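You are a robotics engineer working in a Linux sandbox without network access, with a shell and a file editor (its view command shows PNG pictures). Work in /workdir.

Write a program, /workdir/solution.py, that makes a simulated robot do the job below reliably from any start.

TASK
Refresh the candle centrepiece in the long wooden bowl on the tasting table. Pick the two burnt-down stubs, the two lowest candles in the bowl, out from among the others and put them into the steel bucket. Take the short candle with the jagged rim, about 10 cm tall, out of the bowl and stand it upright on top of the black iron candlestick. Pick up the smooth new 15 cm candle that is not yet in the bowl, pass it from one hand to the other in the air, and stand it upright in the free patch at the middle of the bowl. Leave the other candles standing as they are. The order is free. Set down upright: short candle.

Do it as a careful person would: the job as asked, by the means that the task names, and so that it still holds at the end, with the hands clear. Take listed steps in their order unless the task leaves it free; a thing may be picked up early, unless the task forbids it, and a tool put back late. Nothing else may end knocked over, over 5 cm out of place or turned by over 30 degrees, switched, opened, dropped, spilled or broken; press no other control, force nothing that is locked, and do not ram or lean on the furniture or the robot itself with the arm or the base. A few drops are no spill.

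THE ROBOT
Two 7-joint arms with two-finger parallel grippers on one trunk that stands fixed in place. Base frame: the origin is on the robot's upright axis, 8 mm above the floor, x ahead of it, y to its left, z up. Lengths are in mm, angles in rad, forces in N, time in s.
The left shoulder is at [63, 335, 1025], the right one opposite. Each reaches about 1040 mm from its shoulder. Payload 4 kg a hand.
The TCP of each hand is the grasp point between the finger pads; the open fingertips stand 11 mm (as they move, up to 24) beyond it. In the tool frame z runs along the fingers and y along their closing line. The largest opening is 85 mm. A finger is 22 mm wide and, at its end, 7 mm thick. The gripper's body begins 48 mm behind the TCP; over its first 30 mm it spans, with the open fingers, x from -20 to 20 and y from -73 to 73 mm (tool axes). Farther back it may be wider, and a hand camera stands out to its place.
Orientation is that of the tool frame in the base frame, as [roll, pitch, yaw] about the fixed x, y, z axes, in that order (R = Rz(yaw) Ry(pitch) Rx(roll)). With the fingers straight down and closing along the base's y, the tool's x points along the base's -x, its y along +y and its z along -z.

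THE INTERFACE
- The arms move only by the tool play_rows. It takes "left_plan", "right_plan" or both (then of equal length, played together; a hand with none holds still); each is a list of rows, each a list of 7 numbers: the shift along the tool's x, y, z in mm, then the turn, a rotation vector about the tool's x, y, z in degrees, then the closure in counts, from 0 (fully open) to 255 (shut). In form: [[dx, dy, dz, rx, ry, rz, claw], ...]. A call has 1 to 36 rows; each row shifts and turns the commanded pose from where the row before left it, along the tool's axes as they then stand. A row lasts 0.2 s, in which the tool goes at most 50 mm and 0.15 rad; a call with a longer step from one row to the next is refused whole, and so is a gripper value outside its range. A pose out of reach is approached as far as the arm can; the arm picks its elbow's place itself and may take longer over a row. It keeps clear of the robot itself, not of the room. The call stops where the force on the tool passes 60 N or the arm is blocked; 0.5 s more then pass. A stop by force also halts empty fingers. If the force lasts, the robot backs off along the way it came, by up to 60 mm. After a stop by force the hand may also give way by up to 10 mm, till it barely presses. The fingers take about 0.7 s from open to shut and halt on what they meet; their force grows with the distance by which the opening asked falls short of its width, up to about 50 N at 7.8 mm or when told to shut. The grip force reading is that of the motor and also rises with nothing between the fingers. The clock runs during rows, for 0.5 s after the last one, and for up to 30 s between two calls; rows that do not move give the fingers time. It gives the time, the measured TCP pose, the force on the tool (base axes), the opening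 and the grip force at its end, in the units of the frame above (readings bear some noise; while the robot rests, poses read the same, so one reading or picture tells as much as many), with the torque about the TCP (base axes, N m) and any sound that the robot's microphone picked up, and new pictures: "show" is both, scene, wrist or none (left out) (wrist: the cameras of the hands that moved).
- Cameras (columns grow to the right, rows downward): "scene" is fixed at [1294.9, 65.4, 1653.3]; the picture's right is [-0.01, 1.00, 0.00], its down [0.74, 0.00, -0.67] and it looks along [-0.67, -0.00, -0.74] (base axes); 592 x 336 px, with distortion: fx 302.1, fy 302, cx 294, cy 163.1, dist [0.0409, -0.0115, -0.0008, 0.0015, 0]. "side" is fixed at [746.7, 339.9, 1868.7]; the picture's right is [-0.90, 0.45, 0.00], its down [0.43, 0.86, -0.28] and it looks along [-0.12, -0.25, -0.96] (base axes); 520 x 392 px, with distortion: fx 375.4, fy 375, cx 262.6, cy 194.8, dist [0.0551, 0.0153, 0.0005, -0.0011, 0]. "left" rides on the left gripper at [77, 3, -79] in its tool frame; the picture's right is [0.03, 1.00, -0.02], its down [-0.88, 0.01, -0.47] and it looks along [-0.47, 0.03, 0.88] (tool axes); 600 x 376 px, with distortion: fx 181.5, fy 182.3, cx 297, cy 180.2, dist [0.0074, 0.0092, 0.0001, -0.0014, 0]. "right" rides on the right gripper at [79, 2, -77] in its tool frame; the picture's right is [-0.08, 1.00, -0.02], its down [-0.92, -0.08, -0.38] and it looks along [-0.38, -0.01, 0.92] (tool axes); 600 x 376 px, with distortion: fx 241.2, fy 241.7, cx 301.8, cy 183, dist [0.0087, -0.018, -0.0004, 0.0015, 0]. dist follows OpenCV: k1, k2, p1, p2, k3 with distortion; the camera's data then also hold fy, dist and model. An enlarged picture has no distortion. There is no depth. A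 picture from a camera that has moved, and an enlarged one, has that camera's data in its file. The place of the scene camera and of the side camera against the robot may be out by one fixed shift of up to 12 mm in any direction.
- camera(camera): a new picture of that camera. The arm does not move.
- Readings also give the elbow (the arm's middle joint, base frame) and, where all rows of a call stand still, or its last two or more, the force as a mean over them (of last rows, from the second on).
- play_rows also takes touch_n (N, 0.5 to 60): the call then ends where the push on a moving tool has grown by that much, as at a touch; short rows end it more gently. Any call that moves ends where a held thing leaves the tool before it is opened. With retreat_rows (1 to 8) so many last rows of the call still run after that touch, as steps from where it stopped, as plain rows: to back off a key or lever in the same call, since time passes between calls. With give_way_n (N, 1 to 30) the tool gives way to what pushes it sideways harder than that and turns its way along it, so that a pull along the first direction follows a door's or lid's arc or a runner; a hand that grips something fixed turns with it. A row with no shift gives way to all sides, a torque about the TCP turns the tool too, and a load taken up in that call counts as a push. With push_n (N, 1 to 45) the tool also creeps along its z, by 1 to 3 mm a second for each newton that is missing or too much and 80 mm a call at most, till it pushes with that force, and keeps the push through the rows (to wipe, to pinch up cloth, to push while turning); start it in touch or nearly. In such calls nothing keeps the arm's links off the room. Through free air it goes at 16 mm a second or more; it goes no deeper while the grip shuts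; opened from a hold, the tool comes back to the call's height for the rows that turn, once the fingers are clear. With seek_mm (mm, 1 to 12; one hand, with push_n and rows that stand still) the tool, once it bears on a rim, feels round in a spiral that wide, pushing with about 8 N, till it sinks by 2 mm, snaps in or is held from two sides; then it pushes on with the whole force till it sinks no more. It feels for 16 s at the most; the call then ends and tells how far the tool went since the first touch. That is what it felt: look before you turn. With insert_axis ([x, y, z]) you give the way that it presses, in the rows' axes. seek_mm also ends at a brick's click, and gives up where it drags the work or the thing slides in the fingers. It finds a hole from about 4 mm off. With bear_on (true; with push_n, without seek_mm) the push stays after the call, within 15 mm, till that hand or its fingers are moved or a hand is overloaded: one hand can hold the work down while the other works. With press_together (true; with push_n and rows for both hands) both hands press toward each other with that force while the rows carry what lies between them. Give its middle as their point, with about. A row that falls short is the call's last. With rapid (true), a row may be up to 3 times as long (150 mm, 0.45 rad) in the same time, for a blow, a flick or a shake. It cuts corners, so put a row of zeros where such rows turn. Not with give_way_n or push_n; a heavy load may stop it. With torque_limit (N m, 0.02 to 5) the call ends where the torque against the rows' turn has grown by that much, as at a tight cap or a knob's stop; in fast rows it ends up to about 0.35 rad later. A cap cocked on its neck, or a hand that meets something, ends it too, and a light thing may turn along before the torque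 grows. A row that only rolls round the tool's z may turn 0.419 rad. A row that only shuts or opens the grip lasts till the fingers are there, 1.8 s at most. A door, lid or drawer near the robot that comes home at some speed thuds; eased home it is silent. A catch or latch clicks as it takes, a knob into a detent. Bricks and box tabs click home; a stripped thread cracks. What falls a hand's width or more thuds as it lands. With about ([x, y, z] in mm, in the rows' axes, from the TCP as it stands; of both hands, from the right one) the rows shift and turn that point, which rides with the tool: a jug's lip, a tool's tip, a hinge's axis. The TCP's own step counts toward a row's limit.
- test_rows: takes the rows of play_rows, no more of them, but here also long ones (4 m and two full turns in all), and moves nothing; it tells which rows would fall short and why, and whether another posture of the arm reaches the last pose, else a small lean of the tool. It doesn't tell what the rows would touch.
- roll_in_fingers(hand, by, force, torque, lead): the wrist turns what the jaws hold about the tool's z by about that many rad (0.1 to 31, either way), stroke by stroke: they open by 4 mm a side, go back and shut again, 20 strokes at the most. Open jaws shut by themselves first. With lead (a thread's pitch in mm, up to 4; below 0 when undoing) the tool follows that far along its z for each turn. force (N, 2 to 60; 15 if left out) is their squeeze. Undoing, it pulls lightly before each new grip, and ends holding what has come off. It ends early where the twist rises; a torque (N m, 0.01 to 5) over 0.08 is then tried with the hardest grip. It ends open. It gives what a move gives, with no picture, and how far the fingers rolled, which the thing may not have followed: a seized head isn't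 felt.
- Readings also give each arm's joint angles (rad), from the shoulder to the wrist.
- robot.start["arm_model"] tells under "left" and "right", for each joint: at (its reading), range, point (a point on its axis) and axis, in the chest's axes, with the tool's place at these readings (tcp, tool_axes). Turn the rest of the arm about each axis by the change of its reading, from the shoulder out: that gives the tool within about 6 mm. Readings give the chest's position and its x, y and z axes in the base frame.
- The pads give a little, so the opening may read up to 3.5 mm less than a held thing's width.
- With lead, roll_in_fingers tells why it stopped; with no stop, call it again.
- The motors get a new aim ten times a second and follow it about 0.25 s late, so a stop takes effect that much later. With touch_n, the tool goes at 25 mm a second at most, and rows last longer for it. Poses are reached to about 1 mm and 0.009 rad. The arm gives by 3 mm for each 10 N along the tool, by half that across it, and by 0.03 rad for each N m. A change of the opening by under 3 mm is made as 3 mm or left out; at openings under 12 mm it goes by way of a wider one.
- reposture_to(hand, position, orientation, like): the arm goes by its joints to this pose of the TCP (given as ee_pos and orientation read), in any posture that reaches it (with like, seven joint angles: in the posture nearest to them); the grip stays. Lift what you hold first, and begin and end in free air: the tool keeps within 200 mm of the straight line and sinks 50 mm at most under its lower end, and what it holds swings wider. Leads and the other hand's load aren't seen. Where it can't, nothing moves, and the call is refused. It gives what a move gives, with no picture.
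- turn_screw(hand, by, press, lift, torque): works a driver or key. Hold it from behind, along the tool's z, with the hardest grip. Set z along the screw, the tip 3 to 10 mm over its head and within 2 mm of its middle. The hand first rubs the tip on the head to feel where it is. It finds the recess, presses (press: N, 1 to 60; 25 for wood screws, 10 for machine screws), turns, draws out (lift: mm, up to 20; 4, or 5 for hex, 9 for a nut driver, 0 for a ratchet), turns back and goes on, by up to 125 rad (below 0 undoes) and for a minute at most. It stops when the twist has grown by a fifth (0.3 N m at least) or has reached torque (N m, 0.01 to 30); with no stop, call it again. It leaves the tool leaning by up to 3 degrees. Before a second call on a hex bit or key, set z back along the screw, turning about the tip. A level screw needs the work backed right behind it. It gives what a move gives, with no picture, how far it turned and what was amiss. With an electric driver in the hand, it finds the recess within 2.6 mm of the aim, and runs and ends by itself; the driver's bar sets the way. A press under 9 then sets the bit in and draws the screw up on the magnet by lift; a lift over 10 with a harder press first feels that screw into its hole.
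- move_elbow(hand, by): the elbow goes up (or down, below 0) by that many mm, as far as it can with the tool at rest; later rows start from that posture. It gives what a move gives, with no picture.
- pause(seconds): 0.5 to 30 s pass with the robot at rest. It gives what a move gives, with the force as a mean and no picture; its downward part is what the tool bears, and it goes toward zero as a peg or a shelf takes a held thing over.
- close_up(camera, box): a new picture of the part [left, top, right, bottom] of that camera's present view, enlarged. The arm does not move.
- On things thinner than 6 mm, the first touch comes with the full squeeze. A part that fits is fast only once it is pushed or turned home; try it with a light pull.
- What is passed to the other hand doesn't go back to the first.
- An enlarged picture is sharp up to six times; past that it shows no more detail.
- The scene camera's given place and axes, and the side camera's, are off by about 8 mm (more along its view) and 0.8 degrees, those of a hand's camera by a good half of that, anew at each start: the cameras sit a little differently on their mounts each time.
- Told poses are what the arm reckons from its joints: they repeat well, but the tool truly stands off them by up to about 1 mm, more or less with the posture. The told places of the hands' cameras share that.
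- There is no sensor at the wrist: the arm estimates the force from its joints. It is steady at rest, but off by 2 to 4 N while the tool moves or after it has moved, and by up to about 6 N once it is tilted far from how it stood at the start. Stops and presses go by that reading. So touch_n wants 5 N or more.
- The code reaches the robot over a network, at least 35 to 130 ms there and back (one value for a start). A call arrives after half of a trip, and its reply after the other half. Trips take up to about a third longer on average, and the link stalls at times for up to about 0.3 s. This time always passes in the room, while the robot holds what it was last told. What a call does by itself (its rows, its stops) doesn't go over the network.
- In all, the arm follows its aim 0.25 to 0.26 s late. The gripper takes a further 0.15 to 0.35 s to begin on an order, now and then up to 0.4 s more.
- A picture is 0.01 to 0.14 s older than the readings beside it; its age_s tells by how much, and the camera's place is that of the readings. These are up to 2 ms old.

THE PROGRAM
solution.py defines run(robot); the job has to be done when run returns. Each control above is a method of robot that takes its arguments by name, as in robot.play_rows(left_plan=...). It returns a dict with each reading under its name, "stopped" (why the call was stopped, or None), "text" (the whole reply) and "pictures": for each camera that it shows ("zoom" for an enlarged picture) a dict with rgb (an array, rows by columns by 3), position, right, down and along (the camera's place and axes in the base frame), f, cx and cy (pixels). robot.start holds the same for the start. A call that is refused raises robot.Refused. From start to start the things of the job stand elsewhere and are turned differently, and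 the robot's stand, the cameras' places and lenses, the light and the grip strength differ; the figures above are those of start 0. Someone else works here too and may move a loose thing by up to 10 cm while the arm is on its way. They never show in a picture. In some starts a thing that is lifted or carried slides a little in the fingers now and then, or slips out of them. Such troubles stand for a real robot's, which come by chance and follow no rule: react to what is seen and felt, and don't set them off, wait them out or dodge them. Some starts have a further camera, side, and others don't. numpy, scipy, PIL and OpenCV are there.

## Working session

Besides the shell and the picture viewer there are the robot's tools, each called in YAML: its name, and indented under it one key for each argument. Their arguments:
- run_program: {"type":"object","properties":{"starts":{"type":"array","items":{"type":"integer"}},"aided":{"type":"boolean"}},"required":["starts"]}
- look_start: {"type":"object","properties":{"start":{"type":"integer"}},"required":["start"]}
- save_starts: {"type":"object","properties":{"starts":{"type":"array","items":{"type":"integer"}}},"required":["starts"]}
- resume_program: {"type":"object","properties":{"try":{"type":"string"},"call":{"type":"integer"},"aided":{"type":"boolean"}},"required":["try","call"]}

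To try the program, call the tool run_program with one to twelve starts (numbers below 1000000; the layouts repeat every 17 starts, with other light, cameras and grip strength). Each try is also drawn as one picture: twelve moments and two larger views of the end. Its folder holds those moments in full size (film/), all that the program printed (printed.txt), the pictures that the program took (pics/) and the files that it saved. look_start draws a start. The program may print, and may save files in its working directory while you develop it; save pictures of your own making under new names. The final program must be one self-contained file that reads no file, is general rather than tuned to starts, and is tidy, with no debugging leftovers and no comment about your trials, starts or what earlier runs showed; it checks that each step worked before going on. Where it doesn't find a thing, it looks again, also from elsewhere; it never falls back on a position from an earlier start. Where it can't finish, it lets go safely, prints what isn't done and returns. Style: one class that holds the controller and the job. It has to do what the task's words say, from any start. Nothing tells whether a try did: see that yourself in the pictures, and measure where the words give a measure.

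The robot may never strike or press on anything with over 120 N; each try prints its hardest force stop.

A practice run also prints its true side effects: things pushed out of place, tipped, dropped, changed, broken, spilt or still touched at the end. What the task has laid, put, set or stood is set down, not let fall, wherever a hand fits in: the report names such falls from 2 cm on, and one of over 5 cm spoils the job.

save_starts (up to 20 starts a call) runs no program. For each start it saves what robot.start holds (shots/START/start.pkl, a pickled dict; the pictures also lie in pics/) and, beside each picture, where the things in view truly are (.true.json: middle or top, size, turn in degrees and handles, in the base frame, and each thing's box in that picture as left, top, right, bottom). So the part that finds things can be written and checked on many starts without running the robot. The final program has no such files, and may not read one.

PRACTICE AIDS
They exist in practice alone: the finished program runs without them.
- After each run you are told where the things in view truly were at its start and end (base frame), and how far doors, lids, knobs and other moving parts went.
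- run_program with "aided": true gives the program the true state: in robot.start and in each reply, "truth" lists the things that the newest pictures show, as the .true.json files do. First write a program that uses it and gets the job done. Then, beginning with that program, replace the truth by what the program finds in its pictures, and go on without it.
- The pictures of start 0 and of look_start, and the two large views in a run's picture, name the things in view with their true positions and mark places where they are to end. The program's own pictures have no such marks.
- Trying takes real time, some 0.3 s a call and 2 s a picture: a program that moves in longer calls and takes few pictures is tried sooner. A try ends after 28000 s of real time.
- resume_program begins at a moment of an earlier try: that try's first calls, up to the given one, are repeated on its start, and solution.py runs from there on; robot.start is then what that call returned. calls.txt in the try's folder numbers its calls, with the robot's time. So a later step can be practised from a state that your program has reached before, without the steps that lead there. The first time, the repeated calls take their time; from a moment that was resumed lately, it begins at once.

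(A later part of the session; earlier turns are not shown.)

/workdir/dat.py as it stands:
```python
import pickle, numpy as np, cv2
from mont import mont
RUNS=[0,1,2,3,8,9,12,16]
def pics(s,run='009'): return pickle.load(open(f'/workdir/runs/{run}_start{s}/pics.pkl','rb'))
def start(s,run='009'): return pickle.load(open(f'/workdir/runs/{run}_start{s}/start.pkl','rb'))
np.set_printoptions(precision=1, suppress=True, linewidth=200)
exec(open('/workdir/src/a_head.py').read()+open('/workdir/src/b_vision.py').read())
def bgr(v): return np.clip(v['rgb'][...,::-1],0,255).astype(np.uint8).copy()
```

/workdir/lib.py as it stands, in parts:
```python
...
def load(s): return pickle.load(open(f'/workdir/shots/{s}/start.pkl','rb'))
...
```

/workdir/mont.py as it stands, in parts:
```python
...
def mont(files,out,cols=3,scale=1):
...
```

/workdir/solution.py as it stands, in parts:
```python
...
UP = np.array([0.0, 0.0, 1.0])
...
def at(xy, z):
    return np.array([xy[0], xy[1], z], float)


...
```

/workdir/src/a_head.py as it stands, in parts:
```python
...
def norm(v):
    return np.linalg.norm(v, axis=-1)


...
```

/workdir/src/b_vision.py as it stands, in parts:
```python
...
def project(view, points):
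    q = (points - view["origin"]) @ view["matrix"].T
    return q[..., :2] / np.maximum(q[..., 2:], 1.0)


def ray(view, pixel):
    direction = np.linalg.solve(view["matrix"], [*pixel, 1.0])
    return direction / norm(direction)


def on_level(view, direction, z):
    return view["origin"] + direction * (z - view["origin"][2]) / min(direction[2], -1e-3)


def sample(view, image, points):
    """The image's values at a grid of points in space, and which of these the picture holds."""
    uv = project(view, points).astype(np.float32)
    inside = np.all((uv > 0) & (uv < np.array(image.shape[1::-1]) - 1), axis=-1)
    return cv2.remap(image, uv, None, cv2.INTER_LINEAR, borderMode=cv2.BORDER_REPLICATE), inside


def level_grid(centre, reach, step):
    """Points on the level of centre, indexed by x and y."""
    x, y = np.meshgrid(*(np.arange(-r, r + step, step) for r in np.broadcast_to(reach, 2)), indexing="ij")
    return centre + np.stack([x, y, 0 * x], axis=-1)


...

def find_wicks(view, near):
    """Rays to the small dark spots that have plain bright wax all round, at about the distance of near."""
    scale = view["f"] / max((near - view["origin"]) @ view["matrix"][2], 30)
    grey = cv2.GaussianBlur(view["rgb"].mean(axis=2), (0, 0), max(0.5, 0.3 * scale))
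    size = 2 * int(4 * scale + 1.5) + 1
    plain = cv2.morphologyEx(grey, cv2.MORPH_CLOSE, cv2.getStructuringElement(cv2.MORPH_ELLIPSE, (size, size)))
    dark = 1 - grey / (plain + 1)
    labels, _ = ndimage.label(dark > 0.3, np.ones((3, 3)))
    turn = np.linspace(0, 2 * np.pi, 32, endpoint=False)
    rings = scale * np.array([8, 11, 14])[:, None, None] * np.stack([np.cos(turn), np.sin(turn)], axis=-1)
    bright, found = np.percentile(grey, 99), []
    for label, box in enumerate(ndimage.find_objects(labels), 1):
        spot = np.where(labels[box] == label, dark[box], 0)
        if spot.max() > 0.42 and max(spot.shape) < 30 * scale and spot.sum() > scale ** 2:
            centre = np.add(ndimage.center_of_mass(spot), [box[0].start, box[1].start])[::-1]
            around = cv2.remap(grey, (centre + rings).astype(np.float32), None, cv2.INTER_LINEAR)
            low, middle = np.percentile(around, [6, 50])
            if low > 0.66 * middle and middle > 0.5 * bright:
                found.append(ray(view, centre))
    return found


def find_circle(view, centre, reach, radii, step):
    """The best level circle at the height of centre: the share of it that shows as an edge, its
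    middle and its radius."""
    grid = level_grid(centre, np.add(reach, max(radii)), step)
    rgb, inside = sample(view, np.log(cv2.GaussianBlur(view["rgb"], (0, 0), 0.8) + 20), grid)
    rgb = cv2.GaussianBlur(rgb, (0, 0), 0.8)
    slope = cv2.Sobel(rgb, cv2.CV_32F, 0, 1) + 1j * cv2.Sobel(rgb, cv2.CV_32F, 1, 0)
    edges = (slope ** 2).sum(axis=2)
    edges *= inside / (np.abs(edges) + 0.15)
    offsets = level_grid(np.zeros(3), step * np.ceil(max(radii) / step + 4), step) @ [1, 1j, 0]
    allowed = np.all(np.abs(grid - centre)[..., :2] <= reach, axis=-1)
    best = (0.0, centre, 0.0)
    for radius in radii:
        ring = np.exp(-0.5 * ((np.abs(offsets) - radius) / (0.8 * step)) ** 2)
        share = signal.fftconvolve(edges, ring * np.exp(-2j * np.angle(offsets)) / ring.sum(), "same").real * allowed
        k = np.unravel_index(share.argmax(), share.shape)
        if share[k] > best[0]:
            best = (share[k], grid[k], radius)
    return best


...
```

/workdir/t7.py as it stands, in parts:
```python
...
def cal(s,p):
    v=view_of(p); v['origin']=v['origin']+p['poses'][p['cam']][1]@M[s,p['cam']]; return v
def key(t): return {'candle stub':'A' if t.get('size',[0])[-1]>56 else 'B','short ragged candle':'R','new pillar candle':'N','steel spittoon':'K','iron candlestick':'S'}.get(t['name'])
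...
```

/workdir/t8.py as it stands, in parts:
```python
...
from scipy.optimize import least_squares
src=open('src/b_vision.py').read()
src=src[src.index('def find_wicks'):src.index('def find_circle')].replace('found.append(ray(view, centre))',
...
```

```bash
cd /workdir && cat > t9.py <<'EOF'
from t7 import *
F=pickle.load(open('v/F.pkl','rb'))
np.set_printoptions(precision=2)
def rule(f): f=np.array(f); return (f[:,9]<.6)&(f[:,1]/f[:,2]>.66)&(f[:,3]>.5)&(f[:,6]>.28)
T=np.array(F[1]);N=np.array(F[0])
print(T[~rule(T)]); print(); print(N[rule(N)])
DROP={'A':13,'B':17,'R':34.5,'N':5}
np.set_printoptions(precision=1)
for s in RUNS:
    out=[]
    for p in pics(s):
        if p['tag']=='load':
            v=cal(s,p); t,R=p['poses'][p['cam']]
            th=min([x for x in p['truth'] if key(x) in DROP],key=lambda x:norm(np.array(x['centre'])-t)); X=at(th['centre'],th['foot_top_z'][1]-DROP[key(th)])
            W=[on_level(v,d,X[2]) for d in find_wicks(v,X)]
            w=min(W,key=lambda w:norm(w-X)) if W else X*np.nan
            f=np.cross(R[:,1],UP)
            out.append(f"{key(th)} wick y{(w-t)@R[:,1]:.1f} f{(t-w)@f:.1f} true y{(X-t)@R[:,1]:.1f} f{(t-X)@f:.1f} o{p['opening'][p['cam']]}")
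    print(s,' | '.join(out))
EOF
python3 t9.py
```

```text
[[0.84 0.71 1.1  0.82 3.68 4.12 0.43 0.72 4.12 0.21]
 [0.44 0.91 1.08 0.89 2.32 4.55 0.48 0.81 1.32 0.62]
 [0.85 0.66 1.21 0.73 3.16 3.36 0.54 0.78 4.16 0.25]]

[[ 0.49  0.92  1.08  0.9   2.1   4.19  0.48  0.76  1.43  0.58]
 [ 0.59  0.94  1.25  0.64 20.72 29.68  0.4   0.71  1.45  0.35]
 [ 0.5   0.84  1.21  0.59  6.17 11.68  0.41  0.74  3.08  0.55]
 [ 0.45  0.86  1.29  0.6   4.9   7.44  0.45  0.75  3.09  0.57]
 [ 0.78  0.95  1.12  0.8  24.19 18.56  0.52  0.8   1.02  0.25]
 [ 0.5   0.78  1.07  0.57 11.94 10.81  0.55  0.77  4.16  0.57]
 [ 0.53  0.86  1.13  0.81 13.94 21.79  0.43  0.8   1.42  0.6 ]
 [ 0.5   0.92  1.14  0.87  2.79  5.81  0.52  0.87  1.38  0.59]
 [ 0.57  0.89  1.24  0.78 12.54 12.22  0.55  0.8   1.39  0.52]
 [ 0.57  0.81  1.09  0.7   4.97  9.52  0.51  0.79  1.37  0.55]]
0 A wick y0.7 f3.2 true y-0.3 f3.2 o74.2 | B wick y0.1 f8.7 true y-1.5 f7.8 o73.1 | N wick y1.0 f3.0 true y-0.3 f3.4 o73.4 | N wick y-0.1 f5.4 true y-0.0 f2.0 o73.4 | R wick y-0.7 f6.9 true y-2.5 f6.4 o73.4 | R wick y-0.9 f7.2 true y-2.7 f6.6 o73.4
1 A wick y-0.3 f7.3 true y1.2 f7.3 o76.0 | B wick y2.3 f10.3 true y2.6 f6.8 o78.0 | N wick y0.0 f3.6 true y0.9 f3.1 o73.6 | N wick y-1.0 f3.7 true y-0.7 f3.8 o73.2 | R wick y1.1 f6.9 true y1.0 f5.4 o78.4 | R wick y1.0 f7.2 true y0.8 f5.2 o78.4
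2 A wick y0.8 f5.5 true y1.2 f4.9 o77.8 | B wick y-31.2 f29.4 true y-2.6 f3.5 o72.4 | N wick y0.4 f4.3 true y-0.2 f2.7 o73.4 | N wick y-1.4 f4.9 true y0.5 f4.2 o73.4 | R wick y0.0 f7.8 true y-2.8 f5.8 o75.2 | R wick y0.3 f8.2 true y-1.4 f5.2 o75.2
3 A wick y-0.5 f6.1 true y-1.1 f7.0 o73.9 | B wick y3.1 f6.2 true y0.5 f5.4 o78.8 | N wick y0.5 f3.0 true y-1.6 f3.2 o73.7 | N wick y-0.7 f6.3 true y-1.5 f2.4 o73.3 | R wick y1.2 f6.3 true y-1.8 f5.6 o78.1 | R wick y1.4 f6.7 true y-1.6 f5.4 o78.1
8 A wick y16.9 f56.8 true y-0.2 f3.1 o73.9 | B wick y-0.7 f8.3 true y-1.3 f4.3 o75.7 | N wick y-0.3 f4.5 true y-0.6 f3.6 o73.7 | N wick y0.5 f4.7 true y-0.1 f4.1 o73.1
9 A wick y0.4 f59.6 true y2.3 f4.1 o77.3 | B wick y-1.4 f7.6 true y-0.9 f5.3 o76.6
12 A wick y-0.2 f8.0 true y-1.5 f7.1 o74.0 | B wick y2.9 f9.1 true y0.5 f5.6 o78.8 | N wick y0.6 f3.9 true y-1.6 f2.5 o73.6 | N wick y-0.4 f4.0 true y-0.2 f3.0 o73.6 | R wick y-0.6 f9.3 true y-0.3 f5.5 o73.6 | R wick y-0.5 f9.5 true y1.6 f6.2 o73.6
16 A wick y7.5 f51.8 true y-0.7 f4.5 o73.8 | B wick y-67.7 f58.0 true y-1.2 f3.9 o76.6
```

```bash
cd /workdir && python3 - <<'EOF'
import re
s=open('src/b_vision.py').read()
a=s.index('def find_wicks'); b=s.index('def find_circle')
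s=s[:a]+'''def find_wicks(view, near):
    """Small dark spots with plain wax all round, at about the distance of the point near: the
    ray to each, and how clear it is."""
    scale = view["f"] / max((near - view["origin"]) @ view["matrix"][2], 30)
    rgb = cv2.GaussianBlur(view["rgb"], (0, 0), max(0.5, 0.3 * scale)) + 1
    grey = rgb.mean(axis=2)
    size = 2 * int(4 * scale + 1.5) + 1
    dark = 1 - grey / cv2.morphologyEx(grey, cv2.MORPH_CLOSE, cv2.getStructuringElement(cv2.MORPH_ELLIPSE, (size, size)))
    labels, _ = ndimage.label(dark > 0.3, np.ones((3, 3)))
    turn = np.linspace(0, 2 * np.pi, 32, endpoint=False)
    rings = scale * np.array([8, 11, 14])[:, None, None] * np.stack([np.cos(turn), np.sin(turn)], axis=-1)
    bright, found = np.percentile(grey, 99), []
    for label, box in enumerate(ndimage.find_objects(labels), 1):
        spot = np.where(labels[box] == label, dark[box], 0)
        spot[spot < 0.6 * spot.max()] = 0
        if spot.max() > 0.4 and np.ptp(np.argwhere(spot), axis=0).max() < 25 * scale and spot.sum() > 0.7 * scale ** 2:
            centre = np.add(ndimage.center_of_mass(spot), [box[0].start, box[1].start])[::-1]
            around = cv2.remap(rgb, (centre + rings).astype(np.float32), None, cv2.INTER_LINEAR).reshape(-1, 3) + 1
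            low, high = np.percentile(around.mean(axis=1), [6, 94])
            red, _, blue = np.median(around, axis=0)
            clear = np.log(low / grey[box][spot > 0].min() * low / high)
            if clear > 0.4 and low > 0.22 * bright and blue > 0.25 * red:
                found.append((ray(view, centre), clear))
    return found


'''+s[b:]
open('src/b_vision.py','w').write(s)
EOF
cat > t9.py <<'EOF'
from t7 import *
DROP={'A':13,'B':17,'R':34.5,'N':5}
ims=[];Q=[];FP=[]
for s in RUNS:
    mid=[t for t in start(s)['truth'] if 'middle' in t['name']][0]; a=np.radians(mid['yaw']-180); ax=np.array([[np.cos(a),-np.sin(a)],[np.sin(a),np.cos(a)]]); m=np.array(mid['top'])
    oth={str(i):at(m[:2]+ax@[u,v],m[2]+h-5) for i,(u,v,h) in enumerate(((-36, 150, 160), (86, 142, 186), (53, -119, 188), (-4, -186, 126)))}
    for i,p in enumerate(pics(s)):
        if p['tag'] in('load','offered') or (p['tag'].startswith('sight') and 'cand' in p['tag'] and 'iron' not in p['tag']):
            v=cal(s,p); t,R=p['poses'][p['cam']]
            c=[x for x in p['truth'] if key(x) in DROP and (x['name'] in p['tag'] or 'sight' not in p['tag'])]
            if not c: continue
            th=min(c,key=lambda x:norm(np.array(x['centre'])-t)); X=at(th['centre'],th['foot_top_z'][1]-DROP[key(th)])
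            W=find_wicks(v,X)
            al=[at(x['centre'],x['foot_top_z'][1]-DROP[key(x)]) for x in p['truth'] if key(x) in DROP]+list(oth.values())
            fp=[(d,q) for d,q in W if min(norm(np.cross(Y-v['origin'],d)) for Y in al)>15 and norm(on_level(v,d,X[2])-X)<140]
            ok=[q for d,q in W if norm(np.cross(X-v['origin'],d))<9]
            Q+=ok; FP+=[q for d,q in fp]
            if (not ok or fp):
                im=bgr(v); cv2.putText(im,f"{s} {i} {p['tag']} {np.round(ok,1)} fp{[round(float(q),1) for d,q in fp]}",(5,20),0,.7,(0,255,0),2); cv2.circle(im,tuple(project(v,X).astype(int)),14,(255,0,0),1)
                for d,q in fp: cv2.circle(im,tuple(project(v,v['origin']+99*d).astype(int)),14,(0,0,255),2)
                ims.append(im)
print(len(Q),np.percentile(Q,[0,2,10,50]),np.array(FP),len(ims)); mont(ims[:30],'v/a.png',5,.6)
EOF
python3 t9.py
```

```text
233 [0.4 0.5 0.6 1.5] [0.6 0.6 0.5 0.5 2.9 2.5 1.9 2.4 1.4 0.4 0.4 0.7 2.5 1.5 2.4 2.4 0.5 0.4 2.4 2.2 2.7 2.4 1.3 1.9 0.6 1.5 1.8 1.4 1.8 1.3 2.6 1.8 0.6] 104
```

View /workdir/v/a.png

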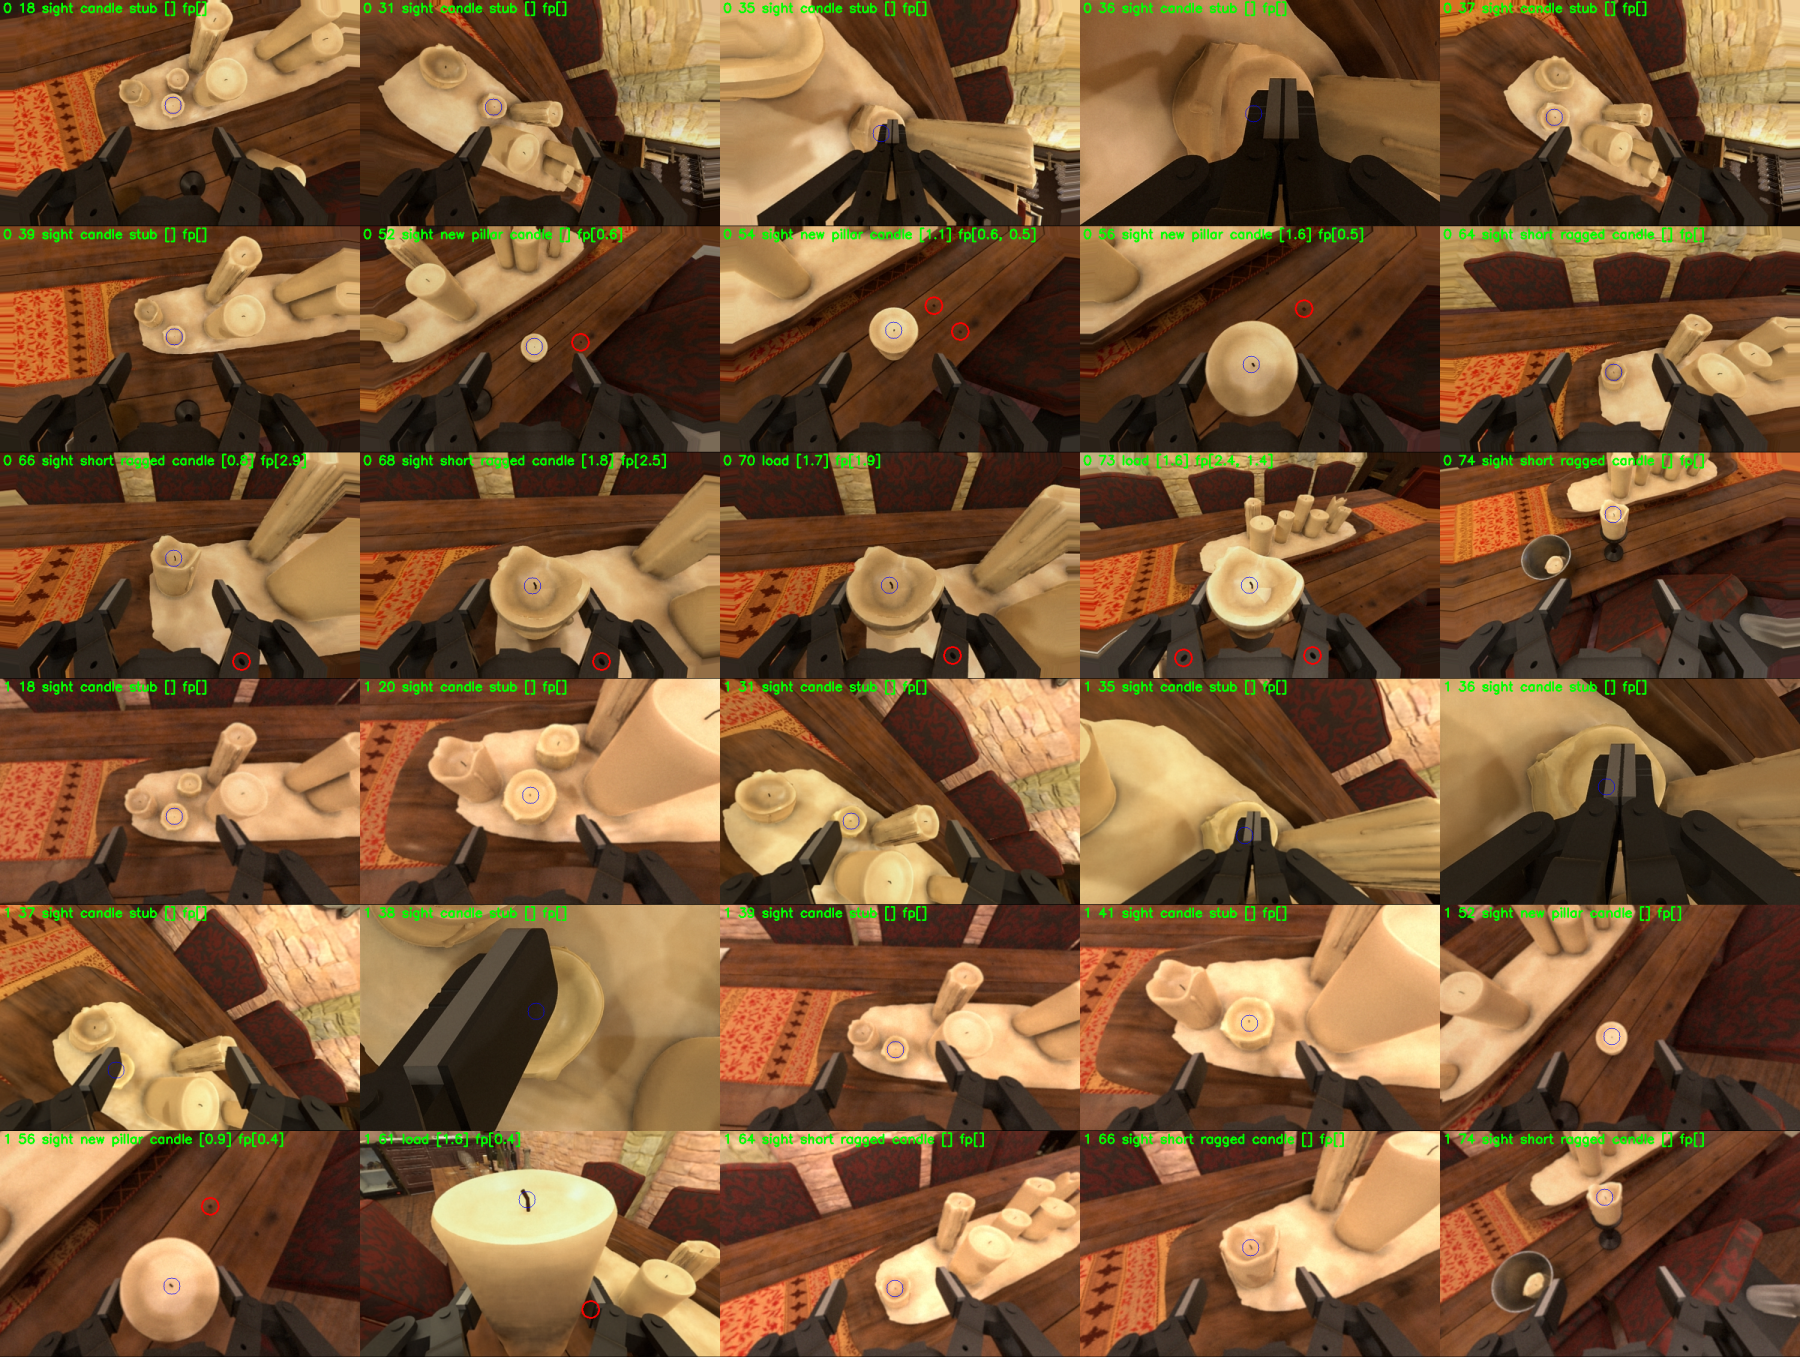

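```bash
cd /workdir && sed -i 's/low > 0.22 \* bright and blue > 0.25 \* red/low > 0.42 * bright and 0.28 < blue \/ red < 0.85/' src/b_vision.py && cat > t10.py <<'EOF'
from t7 import *
import time
for s in RUNS:
    out={'K':[],'S':[]}; wide={'K':[],'S':[],'N':[]}
    for i,p in enumerate(pics(s)):
        v=cal(s,p)
        for x in p['truth']:
            k=key(x)
            if k not in 'KSN' if k else True: continue
            X=at(x['centre'],x['foot_top_z'][1]); r0={'K':77,'S':49,'N':37}[k]
            if p['tag']=='s0':
                t=time.time(); q,c,r=find_circle(v,at((680,0),X[2]),(250,900),np.arange(.88*r0,1.13*r0,2.5),3)
                wide[k].append(f"{q:.2f} e{norm(c-X):.0f} r{r:.0f}")
            elif p['zoom'] and x['name'] in p['tag'] and k!='N':
                q,c,r=find_circle(v,X+[7,-5,0],25,np.arange(r0-5,r0+5,1),1)
                out[k].append(f"{q:.2f}{(c-X)[:2]}r{r:.0f}")
    print(s,out,'\n   ',wide)
EOF
python3 t10.py | tr -d "'"
```

```text
0 {K: [0.95[-1.  0.]r81, 0.61[2. 2.]r79, 0.95[-1.  0.]r81, 0.95[-1.  0.]r81, 0.61[1. 1.]r80, 0.95[-1.  0.]r81], S: [0.16[0. 2.]r45]} 
    {K: [0.91 e4 r78, 0.91 e6 r78], S: [0.79 e519 r43, 0.85 e5 r43], N: [0.91 e7 r38, 0.94 e3 r35]}
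1 {K: [0.95[-2.  2.]r81, 0.64[0. 0.]r81, 0.95[-1.  2.]r77, 0.96[-1.  1.]r77, 0.68[0. 1.]r81, 0.95[-2.  2.]r81], S: [0.20[2. 0.]r46]} 
    {K: [0.92 e10 r78, 0.85 e6 r75], S: [0.74 e2 r43, 0.80 e2 r43], N: [0.92 e3 r38, 0.92 e4 r35]}
2 {K: [0.96[ 0. -2.]r81, 0.65[3. 0.]r80, 0.96[ 0. -2.]r81, 0.96[ 0. -2.]r81, 0.64[5. 1.]r78, 0.96[ 0. -2.]r81], S: [0.29[ 0. -1.]r45]} 
    {K: [0.95 e4 r83, 0.93 e4 r85], S: [0.87 e3 r46, 0.82 e4 r46], N: [0.92 e3 r38, 0.94 e7 r38]}
3 {K: [0.96[-1. -1.]r81, 0.63[2. 1.]r79, 0.97[-1. -1.]r81, 0.96[-1. -1.]r81, 0.63[ 2. -1.]r80, 0.96[-1. -1.]r81], S: [0.33[-1.  0.]r45]} 
    {K: [0.93 e3 r83, 0.92 e8 r83], S: [0.87 e0 r43, 0.85 e4 r43], N: [0.92 e6 r38, 0.95 e3 r38]}Traceback (most recent call last):
  File "/workdir/t10.py", line 6, in <module>
    v=cal(s,p)
  File "/workdir/t7.py", line 4, in cal
    v=view_of(p); v['origin']=v['origin']+p['poses'][p['cam']][1]@M[s,p['cam']]; return v
                                          ~~~~~~~~~~^^^^^^^^^^
KeyError: 'side'
```

```bash
cd /workdir && sed -i "s/        v=cal(s,p)/        if p['cam']=='side': continue\n        v=cal(s,p)/; s/'K':77,'S':49/'K':79,'S':45/; s/for s in RUNS:/for s in RUNS[4:]:/" t10.py && python3 t10.py | tr -d "'"; cat > t11.py <<'EOF'
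from t7 import *
ims=[]
for s in (0,2,8,9):
    n=0
    for i,p in enumerate(pics(s)):
        if p['zoom'] and ('steel' in p['tag']):
            n+=1
            if n in (3,4): continue
            v=cal(s,p); x=[x for x in p['truth'] if key(x)=='K'][0]; X=at(x['centre'],x['foot_top_z'][1])
            im=sample(v,v['rgb'],level_grid(X,100,.5))[0][::-1,::-1,::-1].astype(np.uint8).copy()
            for a in np.arange(0,6.28,.2): cv2.circle(im,(int(200+158*np.cos(a)),int(200+158*np.sin(a))),1,(0,255,0))
            ims.append(im)
mont(ims,'v/a.png',4,.9)
EOF
python3 t11.py
```

```text
8 {K: [0.96[ 1. -2.]r81, 0.64[3. 0.]r77, 0.95[ 1. -2.]r81, 0.95[ 1. -2.]r81, 0.62[6. 1.]r77, 0.95[ 0. -2.]r81], S: []} 
    {K: [0.91 e10 r77, 0.92 e6 r85], S: [0.79 e4 r45, 0.85 e3 r45], N: [0.92 e2 r38, 0.95 e2 r35]}
9 {K: [0.96[0. 1.]r81, 0.60[1. 2.]r81, 0.96[0. 1.]r81, 0.95[-1.  1.]r81, 0.63[1. 2.]r81, 0.96[0. 1.]r81], S: []} 
    {K: [0.91 e6 r77, 0.91 e2 r85], S: [0.81 e2 r45, 0.86 e2 r45], N: [0.92 e2 r38, 0.94 e3 r38]}
12 {K: [0.96[-1.  1.]r80, 0.62[3. 0.]r79, 0.96[0. 1.]r77, 0.96[0. 0.]r77, 0.65[ 2. -1.]r79, 0.95[-1.  1.]r80], S: [0.18[6. 1.]r46]} 
    {K: [0.92 e1 r85, 0.91 e5 r80], S: [0.82 e6 r45, 0.81 e2 r45], N: [0.91 e9 r38, 0.94 e2 r38]}
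16 {K: [0.96[0. 3.]r82, 0.62[1. 4.]r79, 0.96[0. 2.]r82, 0.96[0. 2.]r82, 0.64[1. 1.]r81, 0.96[0. 2.]r82], S: []} 
    {K: [0.93 e2 r85, 0.93 e5 r80], S: [0.86 e4 r45, 0.84 e1 r45], N: [0.93 e6 r38, 0.94 e5 r38]}
```

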